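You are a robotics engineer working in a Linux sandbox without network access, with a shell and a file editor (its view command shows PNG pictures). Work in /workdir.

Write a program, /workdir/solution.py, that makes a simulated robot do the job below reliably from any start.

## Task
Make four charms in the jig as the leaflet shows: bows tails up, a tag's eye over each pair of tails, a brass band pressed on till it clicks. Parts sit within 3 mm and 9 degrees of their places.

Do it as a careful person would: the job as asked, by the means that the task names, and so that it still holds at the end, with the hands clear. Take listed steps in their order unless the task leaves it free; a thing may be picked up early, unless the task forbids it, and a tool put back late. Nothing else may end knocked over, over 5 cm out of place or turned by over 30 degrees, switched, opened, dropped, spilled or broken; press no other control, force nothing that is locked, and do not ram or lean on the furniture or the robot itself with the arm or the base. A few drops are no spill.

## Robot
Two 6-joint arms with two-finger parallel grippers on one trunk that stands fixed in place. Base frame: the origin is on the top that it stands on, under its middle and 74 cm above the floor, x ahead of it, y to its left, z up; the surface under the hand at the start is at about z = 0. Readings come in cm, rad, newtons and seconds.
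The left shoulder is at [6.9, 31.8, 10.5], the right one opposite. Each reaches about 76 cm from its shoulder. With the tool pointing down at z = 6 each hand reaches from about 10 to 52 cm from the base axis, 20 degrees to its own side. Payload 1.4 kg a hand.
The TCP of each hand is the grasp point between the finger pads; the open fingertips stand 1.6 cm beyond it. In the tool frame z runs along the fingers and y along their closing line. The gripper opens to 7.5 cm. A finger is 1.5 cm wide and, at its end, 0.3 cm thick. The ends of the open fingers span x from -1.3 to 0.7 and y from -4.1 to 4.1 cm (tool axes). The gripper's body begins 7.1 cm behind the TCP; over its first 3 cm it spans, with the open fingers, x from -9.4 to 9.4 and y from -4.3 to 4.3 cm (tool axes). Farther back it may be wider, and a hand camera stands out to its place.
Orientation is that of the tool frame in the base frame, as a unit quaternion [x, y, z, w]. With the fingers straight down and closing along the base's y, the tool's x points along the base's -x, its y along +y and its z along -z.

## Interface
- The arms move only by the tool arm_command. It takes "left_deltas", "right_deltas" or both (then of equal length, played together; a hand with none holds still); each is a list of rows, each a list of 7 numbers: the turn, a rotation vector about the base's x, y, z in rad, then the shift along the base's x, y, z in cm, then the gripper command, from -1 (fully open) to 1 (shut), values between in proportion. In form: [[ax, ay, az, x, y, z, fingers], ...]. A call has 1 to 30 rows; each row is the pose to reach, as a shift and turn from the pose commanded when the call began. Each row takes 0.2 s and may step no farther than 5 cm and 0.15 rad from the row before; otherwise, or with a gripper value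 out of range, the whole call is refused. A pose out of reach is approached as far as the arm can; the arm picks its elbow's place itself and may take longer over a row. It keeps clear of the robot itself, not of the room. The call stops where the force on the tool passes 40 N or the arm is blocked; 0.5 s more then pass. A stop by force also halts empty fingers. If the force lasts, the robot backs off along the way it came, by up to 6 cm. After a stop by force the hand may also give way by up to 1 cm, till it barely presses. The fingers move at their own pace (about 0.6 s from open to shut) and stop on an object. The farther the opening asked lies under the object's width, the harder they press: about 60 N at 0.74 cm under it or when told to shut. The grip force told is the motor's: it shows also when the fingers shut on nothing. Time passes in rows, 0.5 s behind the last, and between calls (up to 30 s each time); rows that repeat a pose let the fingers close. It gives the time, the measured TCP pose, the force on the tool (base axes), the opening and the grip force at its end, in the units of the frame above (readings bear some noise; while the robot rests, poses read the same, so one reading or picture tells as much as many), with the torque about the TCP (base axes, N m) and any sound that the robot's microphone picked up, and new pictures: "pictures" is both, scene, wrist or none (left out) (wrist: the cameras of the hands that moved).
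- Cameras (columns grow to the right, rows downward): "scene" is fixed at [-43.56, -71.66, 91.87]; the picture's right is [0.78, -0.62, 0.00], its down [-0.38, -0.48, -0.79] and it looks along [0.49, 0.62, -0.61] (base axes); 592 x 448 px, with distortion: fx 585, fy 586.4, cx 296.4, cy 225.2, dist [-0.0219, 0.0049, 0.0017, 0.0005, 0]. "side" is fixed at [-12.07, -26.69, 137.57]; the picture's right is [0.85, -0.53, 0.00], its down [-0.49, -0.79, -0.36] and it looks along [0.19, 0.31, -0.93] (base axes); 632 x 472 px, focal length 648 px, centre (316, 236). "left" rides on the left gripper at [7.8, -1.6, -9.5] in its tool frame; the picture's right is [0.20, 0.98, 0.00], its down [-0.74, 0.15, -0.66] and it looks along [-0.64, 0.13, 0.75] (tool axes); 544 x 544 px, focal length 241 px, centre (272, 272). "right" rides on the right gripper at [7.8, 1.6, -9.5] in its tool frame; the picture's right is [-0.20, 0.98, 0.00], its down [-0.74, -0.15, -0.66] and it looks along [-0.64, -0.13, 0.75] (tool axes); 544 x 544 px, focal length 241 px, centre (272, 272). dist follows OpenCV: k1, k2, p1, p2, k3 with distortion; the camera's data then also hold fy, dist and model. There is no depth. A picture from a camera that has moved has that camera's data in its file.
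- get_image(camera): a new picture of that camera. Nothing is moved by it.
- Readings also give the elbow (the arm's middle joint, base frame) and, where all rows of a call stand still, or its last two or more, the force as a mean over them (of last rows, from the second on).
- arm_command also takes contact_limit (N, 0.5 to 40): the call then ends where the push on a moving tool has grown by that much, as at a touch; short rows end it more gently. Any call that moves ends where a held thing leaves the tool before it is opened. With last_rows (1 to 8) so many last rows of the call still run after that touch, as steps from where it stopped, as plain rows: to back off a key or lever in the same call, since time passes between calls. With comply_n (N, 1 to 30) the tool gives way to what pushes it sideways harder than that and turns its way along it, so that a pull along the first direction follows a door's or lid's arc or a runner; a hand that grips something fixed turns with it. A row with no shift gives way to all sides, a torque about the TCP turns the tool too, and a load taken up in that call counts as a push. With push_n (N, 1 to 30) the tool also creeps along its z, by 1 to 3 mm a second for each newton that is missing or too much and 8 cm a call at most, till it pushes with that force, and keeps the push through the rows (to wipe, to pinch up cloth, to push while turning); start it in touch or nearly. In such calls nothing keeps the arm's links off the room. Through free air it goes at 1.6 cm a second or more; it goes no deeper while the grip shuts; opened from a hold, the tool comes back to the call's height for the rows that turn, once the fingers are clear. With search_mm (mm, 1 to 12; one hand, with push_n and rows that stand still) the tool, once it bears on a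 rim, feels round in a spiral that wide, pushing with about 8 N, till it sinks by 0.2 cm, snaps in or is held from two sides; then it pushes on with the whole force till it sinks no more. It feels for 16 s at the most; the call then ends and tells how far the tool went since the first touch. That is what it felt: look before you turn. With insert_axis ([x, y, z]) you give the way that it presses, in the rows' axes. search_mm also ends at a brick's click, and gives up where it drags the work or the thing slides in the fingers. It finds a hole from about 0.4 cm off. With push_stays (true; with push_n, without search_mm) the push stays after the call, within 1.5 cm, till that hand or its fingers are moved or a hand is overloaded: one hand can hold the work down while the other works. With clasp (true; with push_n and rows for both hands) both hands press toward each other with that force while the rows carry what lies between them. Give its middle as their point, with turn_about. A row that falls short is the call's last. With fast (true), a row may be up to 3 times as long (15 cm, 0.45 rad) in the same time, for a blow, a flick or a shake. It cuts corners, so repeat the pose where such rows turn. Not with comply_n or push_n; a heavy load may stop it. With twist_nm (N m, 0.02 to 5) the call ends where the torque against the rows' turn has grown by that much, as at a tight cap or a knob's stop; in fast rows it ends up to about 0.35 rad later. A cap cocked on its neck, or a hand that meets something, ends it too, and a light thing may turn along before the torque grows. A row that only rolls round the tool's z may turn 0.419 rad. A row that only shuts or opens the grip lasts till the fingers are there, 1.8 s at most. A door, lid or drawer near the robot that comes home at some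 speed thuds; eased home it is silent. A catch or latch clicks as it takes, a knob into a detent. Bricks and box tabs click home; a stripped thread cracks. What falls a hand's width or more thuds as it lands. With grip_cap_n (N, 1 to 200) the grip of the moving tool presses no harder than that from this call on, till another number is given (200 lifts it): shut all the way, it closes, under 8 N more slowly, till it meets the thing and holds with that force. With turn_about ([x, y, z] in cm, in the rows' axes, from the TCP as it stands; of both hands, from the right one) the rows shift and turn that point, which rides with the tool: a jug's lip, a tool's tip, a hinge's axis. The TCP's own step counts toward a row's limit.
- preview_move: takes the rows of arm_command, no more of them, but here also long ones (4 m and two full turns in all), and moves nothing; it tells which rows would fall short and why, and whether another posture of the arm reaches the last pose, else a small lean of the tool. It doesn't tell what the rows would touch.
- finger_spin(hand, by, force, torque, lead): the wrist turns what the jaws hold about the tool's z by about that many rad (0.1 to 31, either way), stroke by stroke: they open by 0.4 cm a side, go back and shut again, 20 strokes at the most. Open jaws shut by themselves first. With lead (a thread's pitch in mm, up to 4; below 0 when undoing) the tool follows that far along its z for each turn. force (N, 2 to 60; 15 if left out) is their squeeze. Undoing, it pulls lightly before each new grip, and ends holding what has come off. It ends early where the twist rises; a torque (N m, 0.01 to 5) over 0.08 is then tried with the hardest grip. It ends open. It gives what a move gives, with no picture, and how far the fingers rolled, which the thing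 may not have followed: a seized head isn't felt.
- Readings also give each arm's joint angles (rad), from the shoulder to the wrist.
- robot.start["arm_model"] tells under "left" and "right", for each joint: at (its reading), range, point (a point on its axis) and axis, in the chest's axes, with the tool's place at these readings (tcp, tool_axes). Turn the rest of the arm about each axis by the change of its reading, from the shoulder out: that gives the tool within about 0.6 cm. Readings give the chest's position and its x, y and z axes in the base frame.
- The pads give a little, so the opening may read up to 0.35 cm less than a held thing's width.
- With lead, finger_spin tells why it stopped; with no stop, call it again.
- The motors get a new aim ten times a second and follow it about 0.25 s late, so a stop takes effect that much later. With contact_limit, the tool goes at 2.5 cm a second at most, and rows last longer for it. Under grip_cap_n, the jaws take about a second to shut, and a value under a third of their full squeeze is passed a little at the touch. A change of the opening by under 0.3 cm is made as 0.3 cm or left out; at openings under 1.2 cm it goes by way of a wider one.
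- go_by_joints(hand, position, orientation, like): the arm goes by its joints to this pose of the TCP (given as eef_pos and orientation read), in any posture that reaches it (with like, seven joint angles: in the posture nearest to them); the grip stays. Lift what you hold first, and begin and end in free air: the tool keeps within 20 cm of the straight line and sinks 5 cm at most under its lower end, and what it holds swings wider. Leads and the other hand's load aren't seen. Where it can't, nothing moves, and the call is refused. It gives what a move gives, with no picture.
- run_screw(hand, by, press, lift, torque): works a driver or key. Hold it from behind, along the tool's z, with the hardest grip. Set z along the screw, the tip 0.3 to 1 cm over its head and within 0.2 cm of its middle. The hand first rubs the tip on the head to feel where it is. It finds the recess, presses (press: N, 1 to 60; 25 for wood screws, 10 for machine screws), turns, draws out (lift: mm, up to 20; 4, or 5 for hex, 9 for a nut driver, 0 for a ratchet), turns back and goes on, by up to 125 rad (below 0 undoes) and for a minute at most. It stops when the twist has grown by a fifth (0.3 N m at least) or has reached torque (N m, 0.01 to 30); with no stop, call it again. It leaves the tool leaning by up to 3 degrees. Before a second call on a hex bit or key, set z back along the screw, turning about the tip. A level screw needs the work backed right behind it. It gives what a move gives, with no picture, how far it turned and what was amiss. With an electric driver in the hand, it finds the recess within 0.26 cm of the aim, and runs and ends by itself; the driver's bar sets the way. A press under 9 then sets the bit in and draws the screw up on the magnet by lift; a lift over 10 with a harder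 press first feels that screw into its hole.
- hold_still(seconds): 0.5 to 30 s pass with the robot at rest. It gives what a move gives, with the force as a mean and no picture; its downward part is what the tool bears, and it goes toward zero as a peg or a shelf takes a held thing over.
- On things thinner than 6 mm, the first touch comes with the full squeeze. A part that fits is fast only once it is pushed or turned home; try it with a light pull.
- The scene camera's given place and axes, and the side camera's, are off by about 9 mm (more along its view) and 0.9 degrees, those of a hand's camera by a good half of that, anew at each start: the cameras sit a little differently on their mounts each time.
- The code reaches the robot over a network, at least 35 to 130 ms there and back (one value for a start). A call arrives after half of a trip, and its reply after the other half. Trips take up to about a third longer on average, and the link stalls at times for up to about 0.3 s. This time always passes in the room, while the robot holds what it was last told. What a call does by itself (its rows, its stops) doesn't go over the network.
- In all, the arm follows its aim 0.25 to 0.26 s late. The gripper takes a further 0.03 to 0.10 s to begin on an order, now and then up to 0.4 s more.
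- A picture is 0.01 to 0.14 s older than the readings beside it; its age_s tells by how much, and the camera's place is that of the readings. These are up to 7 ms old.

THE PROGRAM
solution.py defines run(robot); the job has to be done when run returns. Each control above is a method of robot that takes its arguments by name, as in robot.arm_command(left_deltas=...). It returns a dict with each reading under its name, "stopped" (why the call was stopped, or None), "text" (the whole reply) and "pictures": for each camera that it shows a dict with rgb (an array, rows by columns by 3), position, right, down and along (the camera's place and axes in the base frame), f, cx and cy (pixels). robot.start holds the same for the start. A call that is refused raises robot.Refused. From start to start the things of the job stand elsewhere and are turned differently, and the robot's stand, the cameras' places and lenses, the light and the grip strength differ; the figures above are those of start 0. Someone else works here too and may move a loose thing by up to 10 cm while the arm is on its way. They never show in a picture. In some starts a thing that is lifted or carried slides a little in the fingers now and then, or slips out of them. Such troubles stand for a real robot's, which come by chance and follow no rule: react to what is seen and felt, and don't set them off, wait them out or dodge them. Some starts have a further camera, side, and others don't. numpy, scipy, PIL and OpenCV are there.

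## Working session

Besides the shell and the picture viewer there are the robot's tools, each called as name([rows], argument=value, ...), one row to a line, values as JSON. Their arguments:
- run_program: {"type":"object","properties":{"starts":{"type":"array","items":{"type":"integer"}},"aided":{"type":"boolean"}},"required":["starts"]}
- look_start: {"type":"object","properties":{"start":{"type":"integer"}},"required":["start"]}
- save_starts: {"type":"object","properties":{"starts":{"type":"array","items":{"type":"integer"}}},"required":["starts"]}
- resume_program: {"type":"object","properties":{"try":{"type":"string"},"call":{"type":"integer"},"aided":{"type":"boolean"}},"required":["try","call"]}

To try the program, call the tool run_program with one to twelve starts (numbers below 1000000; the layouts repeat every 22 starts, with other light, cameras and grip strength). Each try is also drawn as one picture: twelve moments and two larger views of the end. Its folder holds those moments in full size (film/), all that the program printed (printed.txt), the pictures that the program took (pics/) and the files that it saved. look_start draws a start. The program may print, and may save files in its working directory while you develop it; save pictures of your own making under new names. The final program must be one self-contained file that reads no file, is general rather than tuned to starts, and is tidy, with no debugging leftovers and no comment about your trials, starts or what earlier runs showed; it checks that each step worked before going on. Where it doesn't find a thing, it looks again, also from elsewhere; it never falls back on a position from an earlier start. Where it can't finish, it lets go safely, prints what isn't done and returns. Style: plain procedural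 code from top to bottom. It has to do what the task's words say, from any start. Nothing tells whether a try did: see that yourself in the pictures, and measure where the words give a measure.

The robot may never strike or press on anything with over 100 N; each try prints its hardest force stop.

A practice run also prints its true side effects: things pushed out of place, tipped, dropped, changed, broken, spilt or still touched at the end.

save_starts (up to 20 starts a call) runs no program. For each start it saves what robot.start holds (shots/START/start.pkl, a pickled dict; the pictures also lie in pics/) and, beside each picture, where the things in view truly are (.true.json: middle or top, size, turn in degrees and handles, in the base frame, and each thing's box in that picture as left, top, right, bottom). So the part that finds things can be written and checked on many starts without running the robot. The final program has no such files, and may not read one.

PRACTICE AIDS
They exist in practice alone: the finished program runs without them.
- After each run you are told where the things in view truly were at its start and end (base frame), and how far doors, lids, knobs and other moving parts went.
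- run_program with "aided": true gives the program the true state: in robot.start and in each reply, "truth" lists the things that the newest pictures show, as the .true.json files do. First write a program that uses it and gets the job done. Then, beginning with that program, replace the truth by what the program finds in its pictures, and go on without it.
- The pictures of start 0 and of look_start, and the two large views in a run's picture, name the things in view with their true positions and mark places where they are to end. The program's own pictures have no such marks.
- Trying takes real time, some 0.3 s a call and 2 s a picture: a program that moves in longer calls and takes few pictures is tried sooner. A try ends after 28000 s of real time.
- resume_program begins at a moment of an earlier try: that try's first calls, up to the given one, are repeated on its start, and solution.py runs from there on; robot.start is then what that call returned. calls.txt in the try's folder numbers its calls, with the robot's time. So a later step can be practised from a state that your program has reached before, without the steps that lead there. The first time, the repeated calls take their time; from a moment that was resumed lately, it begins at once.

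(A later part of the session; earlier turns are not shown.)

run_program(starts=[1,2,3,4,5,6,7,8,9,11,12,13], aided=true)

```text
start 1: the program ran to its end; ended at 336 s after 264 calls; force stops 1, the hardest at 40 N; side effects: none; picture: runs/010_start1/film.png
truly, at the start (base frame, cm): stiff-tailed bow middle [13.5, 44.7, 2.8], turned -74.0 degrees; blank tag middle [19.8, -11.0, 2.0], turned 17.0 degrees; stiff-tailed bow middle [15.4, 37.8, 2.8], turned -74.0 degrees; blank tag middle [21.1, -15.2, 2.0], turned 17.0 degrees; stiff-tailed bow middle [19.6, 46.5, 2.8], turned -74.0 degrees; blank tag middle [22.5, -19.4, 2.0], turned 17.0 degrees; stiff-tailed bow middle [21.6, 39.5, 2.8], turned -74.0 degrees; blank tag middle [23.8, -23.6, 2.0], turned 17.0 degrees; brass crimp band middle [39.2, -9.4, 0.5], turned -51.0 degrees; brass crimp band middle [34.7, 10.6, 0.5], turned 48.0 degrees; brass crimp band middle [33.3, 15.7, 0.5], turned -9.0 degrees; leaflet middle [52.3, 21.0, 13.3], turned -84.0 degrees; tag rest middle [24.7, -16.4, 0.9], turned -73.0 degrees; box of crimp bands middle [63.6, -29.0, 4.0], turned -96.0 degrees; bow holder middle [17.5, 42.1, 0.8], turned -74.0 degrees; red cord cone middle [63.6, 57.0, 8.4], turned -90.0 degrees
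truly, at the end (base frame, cm): stiff-tailed bow middle [26.9, 11.8, 2.8], turned -90.0 degrees; blank tag middle [25.0, 24.8, 2.8], turned 0.0 degrees; stiff-tailed bow middle [26.9, 5.1, 2.8], turned -91.0 degrees; blank tag middle [25.0, 18.3, 2.8], turned 1.0 degrees; stiff-tailed bow middle [26.9, 24.8, 2.8], turned -90.0 degrees; blank tag middle [30.8, 9.9, 0.6], turned 1.0 degrees; stiff-tailed bow middle [26.9, 18.3, 2.8], turned -90.0 degrees; blank tag middle [23.8, -23.6, 2.0], turned 17.0 degrees; brass crimp band middle [15.2, 27.0, 0.5], turned -25.0 degrees; brass crimp band middle [34.7, 10.6, 0.5], turned 48.0 degrees; brass crimp band middle [26.9, 24.8, 3.5], turned 6.0 degrees; bow holder middle [17.5, 42.1, 0.8], turned -74.0 degrees; leaflet middle [52.3, 21.0, 13.3], turned -84.0 degrees; tag rest middle [24.7, -16.4, 0.9], turned -73.0 degrees; red cord cone middle [63.6, 57.0, 8.4], turned -90.0 degrees
80 PRESSED 24.1 snap None
195 BLOCKED tag 7 1.9 [ 1.298 -4.134  4.107]
205 BLOCKED tag 7 1.9 [ 1.316 -3.929  3.824]
216 BLOCKED tag 7 1.9 [  9.939 -28.739  11.136]
226 BLOCKED tag 7 1.9 [6.539 2.447 3.955]
236 BLOCKED tag 7 1.9 [ 4.813 -0.222  3.641]
237 LOST tag 7 5.08 None
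240 MOVED rest
241 MOVED rest
242 MOVED rest
243 MOVED rest
Not done: charm 3 has no tag.
244 MOVED rest
245 MOVED rest
246 MOVED rest
247 MOVED rest
248 MOVED rest
Not done: charm 4 has no tag.
249 GONE band 10
259 MISSED band 12 0.0
Not done: charm 2 has no band.
calls 265 real 1242 cpu 28

start 2: the program ran to its end; ended at 23 s after 10 calls; force stops 0; side effects: none; picture: runs/010_start2/film.png
truly, at the start (base frame, cm): stiff-tailed bow middle [29.5, 57.1, 2.8], turned -78.0 degrees; blank tag middle [30.2, 10.1, 2.0], turned 2.0 degrees; stiff-tailed bow middle [31.0, 50.0, 2.8], turned -78.0 degrees; blank tag middle [30.4, 5.7, 2.0], turned 2.0 degrees; stiff-tailed bow middle [35.7, 58.4, 2.8], turned -78.0 degrees; blank tag middle [30.6, 1.3, 2.0], turned 2.0 degrees; stiff-tailed bow middle [37.2, 51.4, 2.8], turned -78.0 degrees; blank tag middle [30.7, -3.1, 2.0], turned 2.0 degrees; brass crimp band middle [15.9, 21.1, 1.3], turned -2.0 degrees; brass crimp band middle [27.6, 38.3, 0.5], turned 91.0 degrees; brass crimp band middle [26.8, 22.4, 0.5], turned -112.0 degrees; brass crimp band middle [30.0, 24.7, 0.5], turned 18.0 degrees; leaflet middle [52.2, 30.2, 13.3], turned -90.0 degrees; box of crimp bands middle [58.6, -19.0, 4.0], turned -96.0 degrees; bow holder middle [33.3, 54.2, 0.8], turned -78.0 degrees; tag rest middle [33.5, 3.6, 0.9], turned -88.0 degrees
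truly, at the end (base frame, cm): stiff-tailed bow middle [29.5, 57.1, 2.8], turned -78.0 degrees; blank tag middle [30.2, 10.1, 2.0], turned 2.0 degrees; stiff-tailed bow middle [31.0, 50.0, 2.8], turned -78.0 degrees; blank tag middle [30.4, 5.7, 2.0], turned 2.0 degrees; stiff-tailed bow middle [35.7, 58.4, 2.8], turned -78.0 degrees; blank tag middle [30.6, 1.3, 2.0], turned 2.0 degrees; stiff-tailed bow middle [37.2, 51.4, 2.8], turned -78.0 degrees; blank tag middle [30.7, -3.1, 2.0], turned 2.0 degrees; brass crimp band middle [15.9, 21.1, 1.3], turned -2.0 degrees; brass crimp band middle [27.6, 38.3, 0.5], turned 91.0 degrees; brass crimp band middle [26.8, 22.4, 0.5], turned -112.0 degrees; brass crimp band middle [30.0, 24.7, 0.5], turned 18.0 degrees; bow holder middle [33.3, 54.2, 0.8], turned -78.0 degrees; dish middle [22.1, -76.0, 1.3], turned 0.0 degrees; leaflet middle [52.2, 30.2, 13.3], turned -90.0 degrees; tape measure middle [8.6, -77.2, 0.9], turned -90.0 degrees
Traceback (most recent call last):
  File "solution.py", line 1154, in run
    try: _run(rec)
         ~~~~^^^^^
  File "solution.py", line 1117, in run
    if not survey():
           ~~~~~~^^
  File "solution.py", line 925, in survey
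    name = add_part(kind, pose_of(fixture) @ shift(x, y, z))
                          ~~~~~~~^^^^^^^^^
  File "solution.py", line 333, in pose_of
    thing = things[name]
            ~~~~~~^^^^^^
KeyError: 'rest'

calls 11 real 66 cpu 5

start 3: the program ran to its end; ended at 256 s after 257 calls; force stops 0; side effects: none; picture: runs/010_start3/film.png
truly, at the start (base frame, cm): stiff-tailed bow middle [13.7, 6.8, 2.8], turned -122.0 degrees; blank tag middle [17.1, -37.3, 2.0], turned 0.0 degrees; stiff-tailed bow middle [9.8, 0.7, 2.8], turned -122.0 degrees; blank tag middle [17.2, -41.7, 2.0], turned 0.0 degrees; stiff-tailed bow middle [19.1, 3.4, 2.8], turned -122.0 degrees; blank tag middle [17.2, -46.1, 2.0], turned 0.0 degrees; stiff-tailed bow middle [15.2, -2.7, 2.8], turned -122.0 degrees; blank tag middle [17.2, -50.5, 2.0], turned 0.0 degrees; brass crimp band middle [33.5, -54.0, 0.5], turned -3.0 degrees; brass crimp band middle [16.1, -12.9, 0.5], turned -177.0 degrees; brass crimp band middle [33.7, -43.6, 0.5], turned -175.0 degrees; brass crimp band middle [32.4, -22.6, 0.5], turned 178.0 degrees; tag rest middle [20.2, -43.8, 0.9], turned -90.0 degrees; red cord cone middle [63.6, 27.0, 8.4], turned -90.0 degrees; bow holder middle [14.5, 2.0, 0.8], turned -122.0 degrees; leaflet middle [49.7, -9.2, 13.3], turned -102.0 degrees
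truly, at the end (base frame, cm): stiff-tailed bow middle [13.7, 6.8, 2.8], turned -122.0 degrees; blank tag middle [17.1, -37.3, 2.0], turned 0.0 degrees; stiff-tailed bow middle [9.8, 0.7, 2.8], turned -122.0 degrees; blank tag middle [17.2, -41.7, 2.0], turned 0.0 degrees; stiff-tailed bow middle [19.1, 3.4, 2.8], turned -122.0 degrees; blank tag middle [17.2, -46.1, 2.0], turned 0.0 degrees; stiff-tailed bow middle [15.2, -2.7, 2.8], turned -122.0 degrees; blank tag middle [17.2, -50.5, 2.0], turned 0.0 degrees; brass crimp band middle [33.5, -54.0, 0.5], turned -3.0 degrees; brass crimp band middle [16.1, -12.9, 0.5], turned -177.0 degrees; brass crimp band middle [33.7, -43.6, 0.5], turned -175.0 degrees; brass crimp band middle [32.4, -22.6, 0.5], turned 178.0 degrees; bow holder middle [14.5, 2.0, 0.8], turned -122.0 degrees; leaflet middle [49.7, -9.2, 13.3], turned -102.0 degrees; tag rest middle [20.2, -43.8, 0.9], turned -90.0 degrees
19 MISSED bow 1 0.0
32 MISSED bow 1 0.0
45 MISSED bow 1 0.0
58 MISSED bow 1 0.0
Not done: charm 1 has no bow.
71 MISSED bow 1 0.0
84 MISSED bow 1 0.0
97 MISSED bow 1 0.0
110 MISSED bow 1 0.0
123 MISSED bow 1 0.0
Not done: charm 2 has no bow.
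136 MISSED bow 1 0.0
149 MISSED bow 1 0.0
162 MISSED bow 1 0.0
175 MISSED bow 1 0.0
188 MISSED bow 1 0.0
Not done: charm 3 has no bow.
201 MISSED bow 1 0.0
214 MISSED bow 1 0.0
227 MISSED bow 1 0.0
240 MISSED bow 1 0.0
253 MISSED bow 1 0.0
Not done: charm 4 has no bow.
calls 258 real 789 cpu 26

start 4: the program ran to its end; ended at 110 s after 78 calls; force stops 2, the hardest at 53 N; side effects: jig tag1 is still touched; picture: runs/010_start4/film.png
truly, at the start (base frame, cm): stiff-tailed bow middle [27.0, 17.6, 2.8], turned -82.0 degrees; blank tag middle [22.1, -40.2, 2.0], turned -12.0 degrees; stiff-tailed bow middle [28.1, 10.5, 2.8], turned -82.0 degrees; blank tag middle [21.1, -44.5, 2.0], turned -12.0 degrees; stiff-tailed bow middle [33.4, 18.5, 2.8], turned -82.0 degrees; blank tag middle [20.2, -48.8, 2.0], turned -12.0 degrees; stiff-tailed bow middle [34.4, 11.4, 2.8], turned -82.0 degrees; blank tag middle [19.2, -53.1, 2.0], turned -12.0 degrees; brass crimp band middle [36.7, -22.6, 0.5], turned -96.0 degrees; brass crimp band middle [31.8, -25.1, 0.5], turned -37.0 degrees; brass crimp band middle [28.6, -33.3, 0.5], turned 101.0 degrees; brass crimp band middle [31.6, -21.0, 0.5], turned 78.0 degrees; bow holder middle [30.7, 14.5, 0.8], turned -82.0 degrees; red cord cone middle [63.6, 27.0, 8.4], turned -90.0 degrees; tag rest middle [23.6, -47.3, 0.9], turned -102.0 degrees; leaflet middle [53.9, -4.0, 13.3], turned -76.0 degrees
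truly, at the end (base frame, cm): stiff-tailed bow middle [27.0, 17.6, 2.8], turned -82.0 degrees; blank tag middle [25.9, -23.4, 2.7], turned 18.0 degrees; stiff-tailed bow middle [28.1, 10.5, 2.8], turned -82.0 degrees; blank tag middle [21.5, -45.0, 2.0], turned -3.0 degrees; stiff-tailed bow middle [26.9, -5.1, 2.8], turned -90.0 degrees; blank tag middle [23.1, -49.1, 1.7], turned -32.0 degrees; stiff-tailed bow middle [34.4, 11.4, 2.8], turned -82.0 degrees; blank tag middle [19.2, -53.1, 2.0], turned -12.0 degrees; brass crimp band middle [36.7, -22.6, 0.5], turned -96.0 degrees; brass crimp band middle [31.8, -25.1, 0.5], turned -37.0 degrees; brass crimp band middle [28.6, -33.3, 0.5], turned 101.0 degrees; brass crimp band middle [31.6, -21.0, 0.5], turned 78.0 degrees; bow holder middle [30.7, 14.5, 0.8], turned -82.0 degrees; tag rest middle [23.6, -47.3, 0.9], turned -102.0 degrees; leaflet middle [53.9, -4.0, 13.3], turned -76.0 degrees
9 MOVED holder
52 BLOCKED tag 5 0.7 [ -8.844 -20.953   5.39 ]
63 BLOCKED tag 5 1.9 [ -6.279 -20.647   2.615]
Traceback (most recent call last):
  File "solution.py", line 1154, in run
    try: _run(rec)
         ~~~~^^^^^
  File "solution.py", line 1122, in run
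    if station not in failed and not fit_part(kind, station):
                                     ~~~~~~~~^^^^^^^^^^^^^^^
  File "solution.py", line 1096, in fit_part
    if pick(name, plan) and insert(name, plan, station) and (kind != 'band' or press(hand)):
                            ~~~~~~^^^^^^^^^^^^^^^^^^^^^
  File "solution.py", line 1058, in insert
    look(hand)
    ~~~~^^^^^^
  File "solution.py", line 935, in look
    view = view_of(hand, world['reply']['pictures'][hand])
                         ~~~~~~~~~~~~~~~~~~~~~~~~~~^^^^^^
KeyError: 'right'

calls 79 real 478 cpu 10

start 5: the program ran to its end; ended at 209 s after 170 calls; force stops 0; side effects: none; picture: runs/010_start5/film.png
truly, at the start (base frame, cm): stiff-tailed bow middle [24.5, 36.1, 2.8], turned -65.0 degrees; blank tag middle [22.7, -18.8, 2.0], turned -21.0 degrees; stiff-tailed bow middle [27.5, 29.6, 2.8], turned -65.0 degrees; blank tag middle [21.1, -22.9, 2.0], turned -21.0 degrees; stiff-tailed bow middle [30.3, 38.8, 2.8], turned -65.0 degrees; blank tag middle [19.6, -27.0, 2.0], turned -21.0 degrees; stiff-tailed bow middle [33.3, 32.2, 2.8], turned -65.0 degrees; blank tag middle [18.0, -31.1, 2.0], turned -21.0 degrees; brass crimp band middle [51.5, -23.9, 0.5], turned 145.0 degrees; brass crimp band middle [36.9, -24.6, 0.5], turned 9.0 degrees; bow holder middle [28.9, 34.2, 0.8], turned -65.0 degrees; tag rest middle [23.2, -26.0, 0.9], turned -111.0 degrees; leaflet middle [52.3, 6.4, 13.3], turned -98.0 degrees; box of crimp bands middle [63.6, -39.0, 4.0], turned -96.0 degrees; red cord cone middle [63.6, 47.0, 8.4], turned -90.0 degrees
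truly, at the end (base frame, cm): stiff-tailed bow middle [26.9, 8.2, 2.8], turned -90.0 degrees; blank tag middle [25.1, 14.9, 2.8], turned 0.0 degrees; stiff-tailed bow middle [26.9, -4.9, 2.8], turned -90.0 degrees; blank tag middle [19.6, -24.2, 2.0], turned -24.0 degrees; stiff-tailed bow middle [26.9, 14.9, 2.8], turned -90.0 degrees; blank tag middle [18.7, -26.6, 2.0], turned -21.0 degrees; stiff-tailed bow middle [26.9, 1.8, 2.8], turned -90.0 degrees; blank tag middle [18.0, -31.1, 2.0], turned -21.0 degrees; brass crimp band middle [33.1, -5.0, 0.5], turned 41.0 degrees; brass crimp band middle [51.5, -23.9, 0.5], turned 145.0 degrees; brass crimp band middle [36.9, -24.6, 0.5], turned 9.0 degrees; brass crimp band middle [26.9, 14.9, 3.5], turned -168.0 degrees; tag rest middle [23.2, -26.0, 0.9], turned -111.0 degrees; leaflet middle [52.3, 6.4, 13.3], turned -98.0 degrees; bow holder middle [28.8, 34.2, 0.8], turned -65.0 degrees
81 PRESSED 26.9 snap None
158 LOST tag 7 1.71 None
167 LOST tag 6 1.71 None
169 NOPLAN tag 1 ['tag 8']
Not done: charm 2 has no tag.
169 NOPLAN tag 2 ['tag 8']
Not done: charm 3 has no tag.
169 NOPLAN tag 3 ['tag 8']
Not done: charm 4 has no tag.
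calls 171 real 715 cpu 16

start 6: the program ran to its end; ended at 79 s after 53 calls; force stops 0; side effects: none; picture: runs/010_start6/film.png
truly, at the start (base frame, cm): stiff-tailed bow middle [19.3, 14.3, 2.8], turned -77.0 degrees; blank tag middle [16.8, -39.2, 2.0], turned -20.0 degrees; stiff-tailed bow middle [20.8, 7.3, 2.8], turned -77.0 degrees; blank tag middle [15.4, -43.4, 2.0], turned -20.0 degrees; stiff-tailed bow middle [25.5, 15.7, 2.8], turned -77.0 degrees; blank tag middle [13.9, -47.5, 2.0], turned -20.0 degrees; stiff-tailed bow middle [27.1, 8.7, 2.8], turned -77.0 degrees; blank tag middle [12.4, -51.6, 2.0], turned -20.0 degrees; brass crimp band middle [17.8, -64.0, 0.5], turned 11.0 degrees; brass crimp band middle [39.2, -43.9, 0.5], turned -9.0 degrees; brass crimp band middle [33.2, -16.5, 0.5], turned -9.0 degrees; brass crimp band middle [33.2, -19.7, 0.5], turned 120.0 degrees; leaflet middle [57.1, -14.0, 13.3], turned -96.0 degrees; red cord cone middle [63.6, 27.0, 8.4], turned -90.0 degrees; bow holder middle [23.2, 11.5, 0.8], turned -77.0 degrees; tag rest middle [17.4, -46.4, 0.9], turned -110.0 degrees
truly, at the end (base frame, cm): stiff-tailed bow middle [19.3, 14.3, 2.8], turned -77.0 degrees; blank tag middle [16.8, -39.2, 2.0], turned -20.0 degrees; stiff-tailed bow middle [20.8, 7.3, 2.8], turned -77.0 degrees; blank tag middle [15.4, -43.4, 2.0], turned -20.0 degrees; stiff-tailed bow middle [25.5, 15.7, 2.8], turned -77.0 degrees; blank tag middle [13.9, -47.5, 2.0], turned -20.0 degrees; stiff-tailed bow middle [27.1, 8.7, 2.8], turned -77.0 degrees; blank tag middle [12.4, -51.6, 2.0], turned -20.0 degrees; brass crimp band middle [17.8, -64.0, 0.5], turned 11.0 degrees; brass crimp band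 middle [39.2, -43.9, 0.5], turned -9.0 degrees; brass crimp band middle [33.2, -16.5, 0.5], turned -9.0 degrees; brass crimp band middle [33.2, -19.7, 0.5], turned 120.0 degrees; bow holder middle [23.2, 11.5, 0.8], turned -77.0 degrees; leaflet middle [57.1, -14.0, 13.3], turned -96.0 degrees; red cord cone middle [63.6, 27.0, 8.4], turned -90.0 degrees
18 MISSED bow 2 0.0
31 MISSED bow 2 0.0
35 MOVED holder
36 MOVED holder
37 MOVED holder
Not done: charm 1 has no bow.
38 MOVED holder
39 MOVED holder
40 MOVED holder
41 MOVED holder
42 MOVED holder
Not done: charm 2 has no bow.
43 MOVED holder
44 MOVED holder
45 MOVED holder
46 MOVED holder
47 MOVED holder
Not done: charm 3 has no bow.
48 MOVED holder
49 MOVED holder
50 MOVED holder
51 MOVED holder
52 MOVED holder
Not done: charm 4 has no bow.
calls 54 real 226 cpu 19

start 7: the program ran to its end; ended at 98 s after 53 calls; force stops 1, the hardest at 40 N; side effects: jig tag2 is still touched; charm leaflet is still touched; picture: runs/010_start7/film.png
truly, at the start (base frame, cm): stiff-tailed bow middle [24.2, 30.9, 2.8], turned -123.0 degrees; blank tag middle [25.4, -29.9, 2.0], turned -23.0 degrees; stiff-tailed bow middle [20.3, 24.8, 2.8], turned -123.0 degrees; blank tag middle [23.7, -34.0, 2.0], turned -23.0 degrees; stiff-tailed bow middle [29.6, 27.4, 2.8], turned -123.0 degrees; blank tag middle [21.9, -38.0, 2.0], turned -23.0 degrees; stiff-tailed bow middle [25.7, 21.3, 2.8], turned -123.0 degrees; blank tag middle [20.2, -42.1, 2.0], turned -23.0 degrees; brass crimp band middle [32.6, -16.9, 0.5], turned 128.0 degrees; brass crimp band middle [9.0, -0.6, 0.5], turned 5.0 degrees; brass crimp band middle [27.1, -22.9, 0.5], turned -92.0 degrees; brass crimp band middle [41.4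, -49.4, 0.5], turned 38.0 degrees; leaflet middle [49.9, -9.9, 13.3], turned -94.0 degrees; bow holder middle [25.0, 26.1, 0.8], turned -123.0 degrees; tag rest middle [25.6, -37.2, 0.9], turned -113.0 degrees; red cord cone middle [63.6, 37.0, 8.4], turned -90.0 degrees
truly, at the end (base frame, cm): stiff-tailed bow middle [24.2, 30.9, 2.8], turned -123.0 degrees; blank tag middle [25.7, -30.4, 2.0], turned -25.0 degrees; stiff-tailed bow middle [20.3, 24.8, 2.8], turned -123.0 degrees; blank tag middle [53.6, -26.6, 1.8], turned 21.0 degrees; stiff-tailed bow middle [29.6, 27.4, 2.8], turned -123.0 degrees; blank tag middle [22.0, -38.4, 2.0], turned -25.0 degrees; stiff-tailed bow middle [26.9, 5.0, 2.8], turned -90.0 degrees; blank tag middle [20.2, -42.4, 2.0], turned -25.0 degrees; brass crimp band middle [32.6, -16.9, 0.5], turned 128.0 degrees; brass crimp band middle [9.0, -0.6, 0.5], turned 5.0 degrees; brass crimp band middle [33.9, -25.8, 0.5], turned -24.0 degrees; brass crimp band middle [41.4, -49.4, 0.5], turned 38.0 degrees; leaflet middle [60.2, -7.9, 13.3], turned -75.0 degrees; bow holder middle [25.0, 26.1, 0.8], turned -123.0 degrees; box of crimp bands middle [63.6, -49.0, 4.0], turned -96.0 degrees; tag rest middle [25.6, -37.7, 0.9], turned -115.0 degrees
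Traceback (most recent call last):
  File "solution.py", line 1154, in run
    try: _run(rec)
         ~~~~^^^^^
  File "solution.py", line 1122, in run
    if station not in failed and not fit_part(kind, station):
                                     ~~~~~~~~^^^^^^^^^^^^^^^
  File "solution.py", line 1096, in fit_part
    if pick(name, plan) and insert(name, plan, station) and (kind != 'band' or press(hand)):
                            ~~~~~~^^^^^^^^^^^^^^^^^^^^^
  File "solution.py", line 1058, in insert
    look(hand)
    ~~~~^^^^^^
  File "solution.py", line 935, in look
    view = view_of(hand, world['reply']['pictures'][hand])
                         ~~~~~~~~~~~~~~~~~~~~~~~~~~^^^^^^
KeyError: 'right'

calls 54 real 386 cpu 9

start 8: the program ran to its end; ended at 330 s after 269 calls; force stops 1, the hardest at 51 N; side effects: none; picture: runs/010_start8/film.png
truly, at the start (base frame, cm): stiff-tailed bow middle [26.9, 47.4, 2.8], turned -116.0 degrees; blank tag middle [12.3, -5.7, 2.0], turned 3.0 degrees; stiff-tailed bow middle [23.8, 40.9, 2.8], turned -116.0 degrees; blank tag middle [12.6, -10.1, 2.0], turned 3.0 degrees; stiff-tailed bow middle [32.7, 44.7, 2.8], turned -116.0 degrees; blank tag middle [12.8, -14.5, 2.0], turned 3.0 degrees; stiff-tailed bow middle [29.6, 38.2, 2.8], turned -116.0 degrees; blank tag middle [13.0, -18.9, 2.0], turned 3.0 degrees; brass crimp band middle [35.7, 5.5, 0.5], turned 36.0 degrees; brass crimp band middle [35.3, 23.6, 0.5], turned -177.0 degrees; brass crimp band middle [33.2, -2.2, 0.5], turned -171.0 degrees; brass crimp band middle [36.0, -18.5, 0.5], turned 76.0 degrees; bow holder middle [28.2, 42.8, 0.8], turned -116.0 degrees; box of crimp bands middle [63.6, -29.0, 4.0], turned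 -96.0 degrees; leaflet middle [56.3, 7.4, 13.3], turned -104.0 degrees; tag rest middle [15.7, -12.1, 0.9], turned -87.0 degrees
truly, at the end (base frame, cm): stiff-tailed bow middle [26.9, 5.1, 2.8], turned -90.0 degrees; blank tag middle [25.0, 24.9, 2.8], turned 0.0 degrees; stiff-tailed bow middle [26.9, 11.8, 2.8], turned -90.0 degrees; blank tag middle [25.0, 18.2, 2.8], turned 0.0 degrees; stiff-tailed bow middle [26.9, 18.2, 2.8], turned -90.0 degrees; blank tag middle [21.4, 5.2, 1.9], turned -1.0 degrees; stiff-tailed bow middle [26.9, 24.9, 2.8], turned -90.0 degrees; blank tag middle [13.0, -18.9, 2.0], turned 3.0 degrees; brass crimp band middle [26.9, 24.9, 3.5], turned 65.0 degrees; brass crimp band middle [26.9, 18.2, 3.5], turned -175.0 degrees; brass crimp band middle [26.9, 11.8, 3.5], turned 46.0 degrees; leaflet middle [56.3, 7.4, 13.3], turned -104.0 degrees; tag rest middle [15.7, -12.1, 0.9], turned -87.0 degrees; bow holder middle [28.2, 42.8, 0.8], turned -116.0 degrees
73 PRESSED 16.0 snap None
Not done: charm 4 has no tag.
214 PRESSED 22.7 snap None
228 MISSED band 11 0.0
232 GONE band 11
264 PRESSED 9.8 snap None
calls 270 real 1145 cpu 26

start 9: the program ran to its end; ended at 467 s after 382 calls; force stops 0; side effects: none; picture: runs/010_start9/film.png
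truly, at the start (base frame, cm): stiff-tailed bow middle [18.4, 44.8, 2.8], turned -56.0 degrees; blank tag middle [12.6, -8.6, 2.0], turned 3.0 degrees; stiff-tailed bow middle [22.4, 38.8, 2.8], turned -56.0 degrees; blank tag middle [12.8, -13.0, 2.0], turned 3.0 degrees; stiff-tailed bow middle [23.7, 48.3, 2.8], turned -56.0 degrees; blank tag middle [13.1, -17.4, 2.0], turned 3.0 degrees; stiff-tailed bow middle [27.7, 42.4, 2.8], turned -56.0 degrees; blank tag middle [13.3, -21.8, 2.0], turned 3.0 degrees; brass crimp band middle [5.1, -14.2, 0.5], turned 91.0 degrees; brass crimp band middle [11.8, 16.1, 0.5], turned 12.0 degrees; brass crimp band middle [29.4, 16.6, 0.5], turned -149.0 degrees; brass crimp band middle [36.5, -23.0, 0.5], turned 30.0 degrees; bow holder middle [23.0, 43.6, 0.8], turned -56.0 degrees; box of crimp bands middle [58.6, -29.0, 4.0], turned -96.0 degrees; leaflet middle [44.1, 2.7, 13.3], turned -97.0 degrees; tag rest middle [16.0, -15.0, 0.9], turned -87.0 degrees
truly, at the end (base frame, cm): stiff-tailed bow middle [21.9, 5.1, 2.8], turned -90.0 degrees; blank tag middle [20.0, 24.9, 2.8], turned -1.0 degrees; stiff-tailed bow middle [21.9, 18.4, 2.8], turned -90.0 degrees; blank tag middle [20.1, 18.3, 2.8], turned 2.0 degrees; stiff-tailed bow middle [21.9, 11.7, 2.8], turned -90.0 degrees; blank tag middle [20.1, 18.3, 3.1], turned 2.0 degrees; stiff-tailed bow middle [21.9, 24.8, 2.8], turned -90.0 degrees; blank tag middle [13.3, -21.8, 2.0], turned 3.0 degrees; brass crimp band middle [5.1, -14.2, 0.5], turned 91.0 degrees; brass crimp band middle [11.8, 16.1, 0.5], turned 12.0 degrees; brass crimp band middle [21.9, 24.8, 3.5], turned -118.0 degrees; brass crimp band middle [36.5, -23.0, 0.5], turned 30.0 degrees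; tag rest middle [16.0, -15.0, 0.9], turned -87.0 degrees; box of crimp bands middle [58.6, -29.0, 4.0], turned -96.0 degrees; leaflet middle [44.0, 2.9, 13.3], turned -97.0 degrees
28 BLOCKED bow 4 0 [0.059 0.073 0.811]
38 BLOCKED bow 4 0 [ 0.135 -0.027  0.803]
94 PRESSED 24.5 snap None
115 BLOCKED bow 2 0.3 [-0.006 -0.068  0.591]
121 BLOCKED bow 2 0.3 [0.149 0.006 0.592]
169 BLOCKED bow 1 0 [-0.088  0.099  0.728]
178 BLOCKED bow 1 0 [-0.088  0.029  0.704]
185 BLOCKED bow 1 0 [-0.081 -0.067  0.708]
193 BLOCKED bow 1 0 [-0.105  0.171  0.675]
226 BLOCKED tag 6 0 [ 0.176 -0.042  0.756]
235 BLOCKED tag 6 0 [0.085 0.028 0.688]
243 BLOCKED tag 6 0 [ 0.077 -0.025  0.677]
254 BLOCKED tag 6 0 [ 0.053 -0.022  0.674]
265 BLOCKED tag 6 0 [0.081 0.053 0.699]
266 LOST tag 6 1.7 None
288 BLOCKED tag 7 0 [ 0.423 -0.21   0.671]
297 BLOCKED tag 7 0 [ 0.349 -0.216  0.583]
321 MISSED tag 8 0.0
324 NOPLAN tag 2 ['tag 8']
Not done: charm 3 has no tag.
325 MOVED rest
326 MOVED rest
327 MOVED rest
328 MOVED rest
329 MOVED rest
Not done: charm 4 has no tag.
330 GONE band 10
339 MISSED band 12 0.0
352 MISSED band 12 0.0
365 MISSED band 12 0.0
378 MISSED band 12 0.0
Not done: charm 2 has no band.
calls 383 real 1679 cpu 34

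start 11: the program ran to its end; ended at 135 s after 101 calls; force stops 1, the hardest at 49 N; side effects: none; picture: runs/010_start11/film.png
truly, at the start (base frame, cm): stiff-tailed bow middle [12.8, 8.8, 2.8], turned -61.0 degrees; blank tag middle [29.9, -38.0, 2.0], turned 1.0 degrees; stiff-tailed bow middle [16.3, 2.6, 2.8], turned -61.0 degrees; blank tag middle [30.0, -42.4, 2.0], turned 1.0 degrees; stiff-tailed bow middle [18.4, 12.0, 2.8], turned -61.0 degrees; blank tag middle [30.1, -46.8, 2.0], turned 1.0 degrees; stiff-tailed bow middle [21.9, 5.7, 2.8], turned -61.0 degrees; blank tag middle [30.3, -51.2, 2.0], turned 1.0 degrees; brass crimp band middle [36.2, -31.3, 0.5], turned 132.0 degrees; brass crimp band middle [14.2, -9.8, 0.5], turned 106.0 degrees; brass crimp band middle [33.3, -26.5, 0.5], turned 125.0 degrees; brass crimp band middle [28.9, -24.7, 1.3], turned 66.0 degrees; leaflet middle [51.7, -7.1, 13.3], turned -98.0 degrees; red cord cone middle [63.6, 27.0, 8.4], turned -90.0 degrees; tag rest middle [33.1, -44.5, 0.9], turned -89.0 degrees; bow holder middle [17.4, 7.3, 0.8], turned -61.0 degrees
truly, at the end (base frame, cm): stiff-tailed bow middle [12.8, 8.8, 2.8], turned -61.0 degrees; blank tag middle [29.9, -38.0, 2.0], turned 1.0 degrees; stiff-tailed bow middle [16.3, 2.6, 2.8], turned -61.0 degrees; blank tag middle [30.0, -42.4, 2.0], turned 1.0 degrees; stiff-tailed bow middle [18.4, 12.0, 2.8], turned -61.0 degrees; blank tag middle [30.1, -46.8, 2.0], turned 1.0 degrees; stiff-tailed bow middle [21.9, 5.7, 2.8], turned -61.0 degrees; blank tag middle [30.3, -51.2, 2.0], turned 1.0 degrees; brass crimp band middle [36.2, -31.3, 0.5], turned 132.0 degrees; brass crimp band middle [14.2, -9.8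, 0.5], turned 106.0 degrees; brass crimp band middle [33.3, -26.5, 0.5], turned 125.0 degrees; brass crimp band middle [28.9, -24.7, 1.3], turned 66.0 degrees; bow holder middle [17.4, 7.3, 0.8], turned -61.0 degrees; tag rest middle [33.1, -44.5, 0.9], turned -89.0 degrees; leaflet middle [51.7, -7.1, 13.3], turned -98.0 degrees
18 MISSED bow 4 0.0
31 MISSED bow 4 0.0
44 MISSED bow 4 0.0
57 MISSED bow 4 0.0
70 MISSED bow 4 0.0
Not done: charm 1 has no bow.
83 MISSED bow 4 0.97
87 MOVED holder
88 MOVED holder
89 MOVED holder
90 MOVED holder
Not done: charm 2 has no bow.
91 MOVED holder
92 MOVED holder
93 MOVED holder
94 MOVED holder
95 MOVED holder
Not done: charm 3 has no bow.
96 MOVED holder
97 MOVED holder
98 MOVED holder
99 MOVED holder
100 MOVED holder
Not done: charm 4 has no bow.
calls 102 real 376 cpu 18

start 12: the program ran to its end; ended at 53 s after 29 calls; force stops 0; side effects: none; picture: runs/010_start12/film.png
truly, at the start (base frame, cm): stiff-tailed bow middle [11.3, 13.4, 2.8], turned -91.0 degrees; blank tag middle [30.5, -37.6, 2.0], turned -13.0 degrees; stiff-tailed bow middle [11.2, 6.2, 2.8], turned -91.0 degrees; blank tag middle [29.5, -41.9, 2.0], turned -13.0 degrees; stiff-tailed bow middle [17.7, 13.3, 2.8], turned -91.0 degrees; blank tag middle [28.6, -46.2, 2.0], turned -13.0 degrees; stiff-tailed bow middle [17.6, 6.1, 2.8], turned -91.0 degrees; blank tag middle [27.6, -50.4, 2.0], turned -13.0 degrees; brass crimp band middle [36.2, -6.6, 0.5], turned 168.0 degrees; brass crimp band middle [21.2, -62.8, 0.5], turned 169.0 degrees; brass crimp band middle [2.0, -53.0, 0.5], turned -68.0 degrees; tag rest middle [32.0, -44.7, 0.9], turned -103.0 degrees; leaflet middle [54.8, -11.9, 13.3], turned -90.0 degrees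; red cord cone middle [63.6, 27.0, 8.4], turned -90.0 degrees; bow holder middle [14.4, 9.7, 0.8], turned -91.0 degrees; box of crimp bands middle [63.6, -59.0, 4.0], turned -96.0 degrees
truly, at the end (base frame, cm): stiff-tailed bow middle [11.3, 13.4, 2.8], turned -91.0 degrees; blank tag middle [30.5, -37.6, 2.0], turned -13.0 degrees; stiff-tailed bow middle [11.2, 6.2, 2.8], turned -91.0 degrees; blank tag middle [29.5, -41.9, 2.0], turned -13.0 degrees; stiff-tailed bow middle [17.7, 13.3, 2.8], turned -91.0 degrees; blank tag middle [28.6, -46.2, 2.0], turned -13.0 degrees; stiff-tailed bow middle [17.6, 6.1, 2.8], turned -91.0 degrees; blank tag middle [27.6, -50.4, 2.0], turned -13.0 degrees; brass crimp band middle [21.2, -62.8, 0.5], turned 169.0 degrees; brass crimp band middle [25.0, -18.9, 1.3], turned -177.0 degrees; brass crimp band middle [2.0, -53.0, 0.5], turned -68.0 degrees; bow holder middle [14.4, 9.7, 0.8], turned -91.0 degrees; leaflet middle [54.8, -11.9, 13.3], turned -90.0 degrees
9 MOVED holder
10 MOVED holder
11 MOVED holder
12 MOVED holder
13 MOVED holder
Not done: charm 1 has no bow.
14 MOVED holder
15 MOVED holder
16 MOVED holder
17 MOVED holder
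18 MOVED holder
Not done: charm 2 has no bow.
19 MOVED holder
20 MOVED holder
21 MOVED holder
22 MOVED holder
23 MOVED holder
Not done: charm 3 has no bow.
24 MOVED holder
25 MOVED holder
26 MOVED holder
27 MOVED holder
28 MOVED holder
Not done: charm 4 has no bow.
calls 30 real 152 cpu 15

start 13: the program ran to its end; ended at 346 s after 276 calls; force stops 1, the hardest at 42 N; side effects: none; picture: runs/010_start13/film.png
truly, at the start (base frame, cm): stiff-tailed bow middle [30.3, 56.3, 2.8], turned -123.0 degrees; blank tag middle [12.8, -4.4, 2.0], turned -4.0 degrees; stiff-tailed bow middle [26.4, 50.2, 2.8], turned -123.0 degrees; blank tag middle [12.5, -8.8, 2.0], turned -4.0 degrees; stiff-tailed bow middle [35.7, 52.8, 2.8], turned -123.0 degrees; blank tag middle [12.2, -13.2, 2.0], turned -4.0 degrees; stiff-tailed bow middle [31.8, 46.7, 2.8], turned -123.0 degrees; blank tag middle [11.9, -17.6, 2.0], turned -4.0 degrees; brass crimp band middle [42.0, -12.3, 0.5], turned 44.0 degrees; bow holder middle [31.1, 51.5, 0.8], turned -123.0 degrees; box of crimp bands middle [63.6, -24.0, 4.0], turned -96.0 degrees; tag rest middle [15.3, -11.2, 0.9], turned -94.0 degrees; leaflet middle [55.4, 12.0, 13.3], turned -86.0 degrees; red cord cone middle [63.6, 62.0, 8.4], turned -90.0 degrees
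truly, at the end (base frame, cm): stiff-tailed bow middle [26.9, 10.1, 2.8], turned -90.0 degrees; blank tag middle [25.1, 23.3, 2.8], turned 1.0 degrees; stiff-tailed bow middle [26.9, 16.7, 2.8], turned -90.0 degrees; blank tag middle [25.1, 29.8, 2.8], turned 0.0 degrees; stiff-tailed bow middle [26.9, 23.3, 2.8], turned -90.0 degrees; blank tag middle [25.0, 16.7, 2.8], turned 0.0 degrees; stiff-tailed bow middle [26.9, 29.9, 2.8], turned -90.0 degrees; blank tag middle [21.1, 3.1, 0.2], turned 1.0 degrees; brass crimp band middle [20.9, 7.9, 1.4], turned 41.0 degrees; brass crimp band middle [24.5, 17.8, 1.3], turned -95.0 degrees; brass crimp band middle [26.9, 23.3, 3.5], turned 55.0 degrees; brass crimp band middle [26.9, 29.9, 3.5], turned -155.0 degrees; tag rest middle [15.3, -11.2, 0.9], turned -94.0 degrees; leaflet middle [55.4, 12.0, 13.3], turned -86.0 degrees; bow holder middle [31.1, 51.5, 0.8], turned -123.0 degrees
68 PRESSED 17.4 snap None
105 BLOCKED bow 2 0 [ 0.111 -0.041  0.768]
113 BLOCKED bow 2 0 [ 0.15  -0.053  0.772]
230 PRESSED 14.9 snap None
272 PRESSED 1.6 None None
273 LOST band 12 1.04 None
275 NOPLAN band 2 ['band 9']
Not done: charm 3 has no band.
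275 NOPLAN band 3 ['band 9']
Not done: charm 4 has no band.
calls 277 real 1212 cpu 25
```

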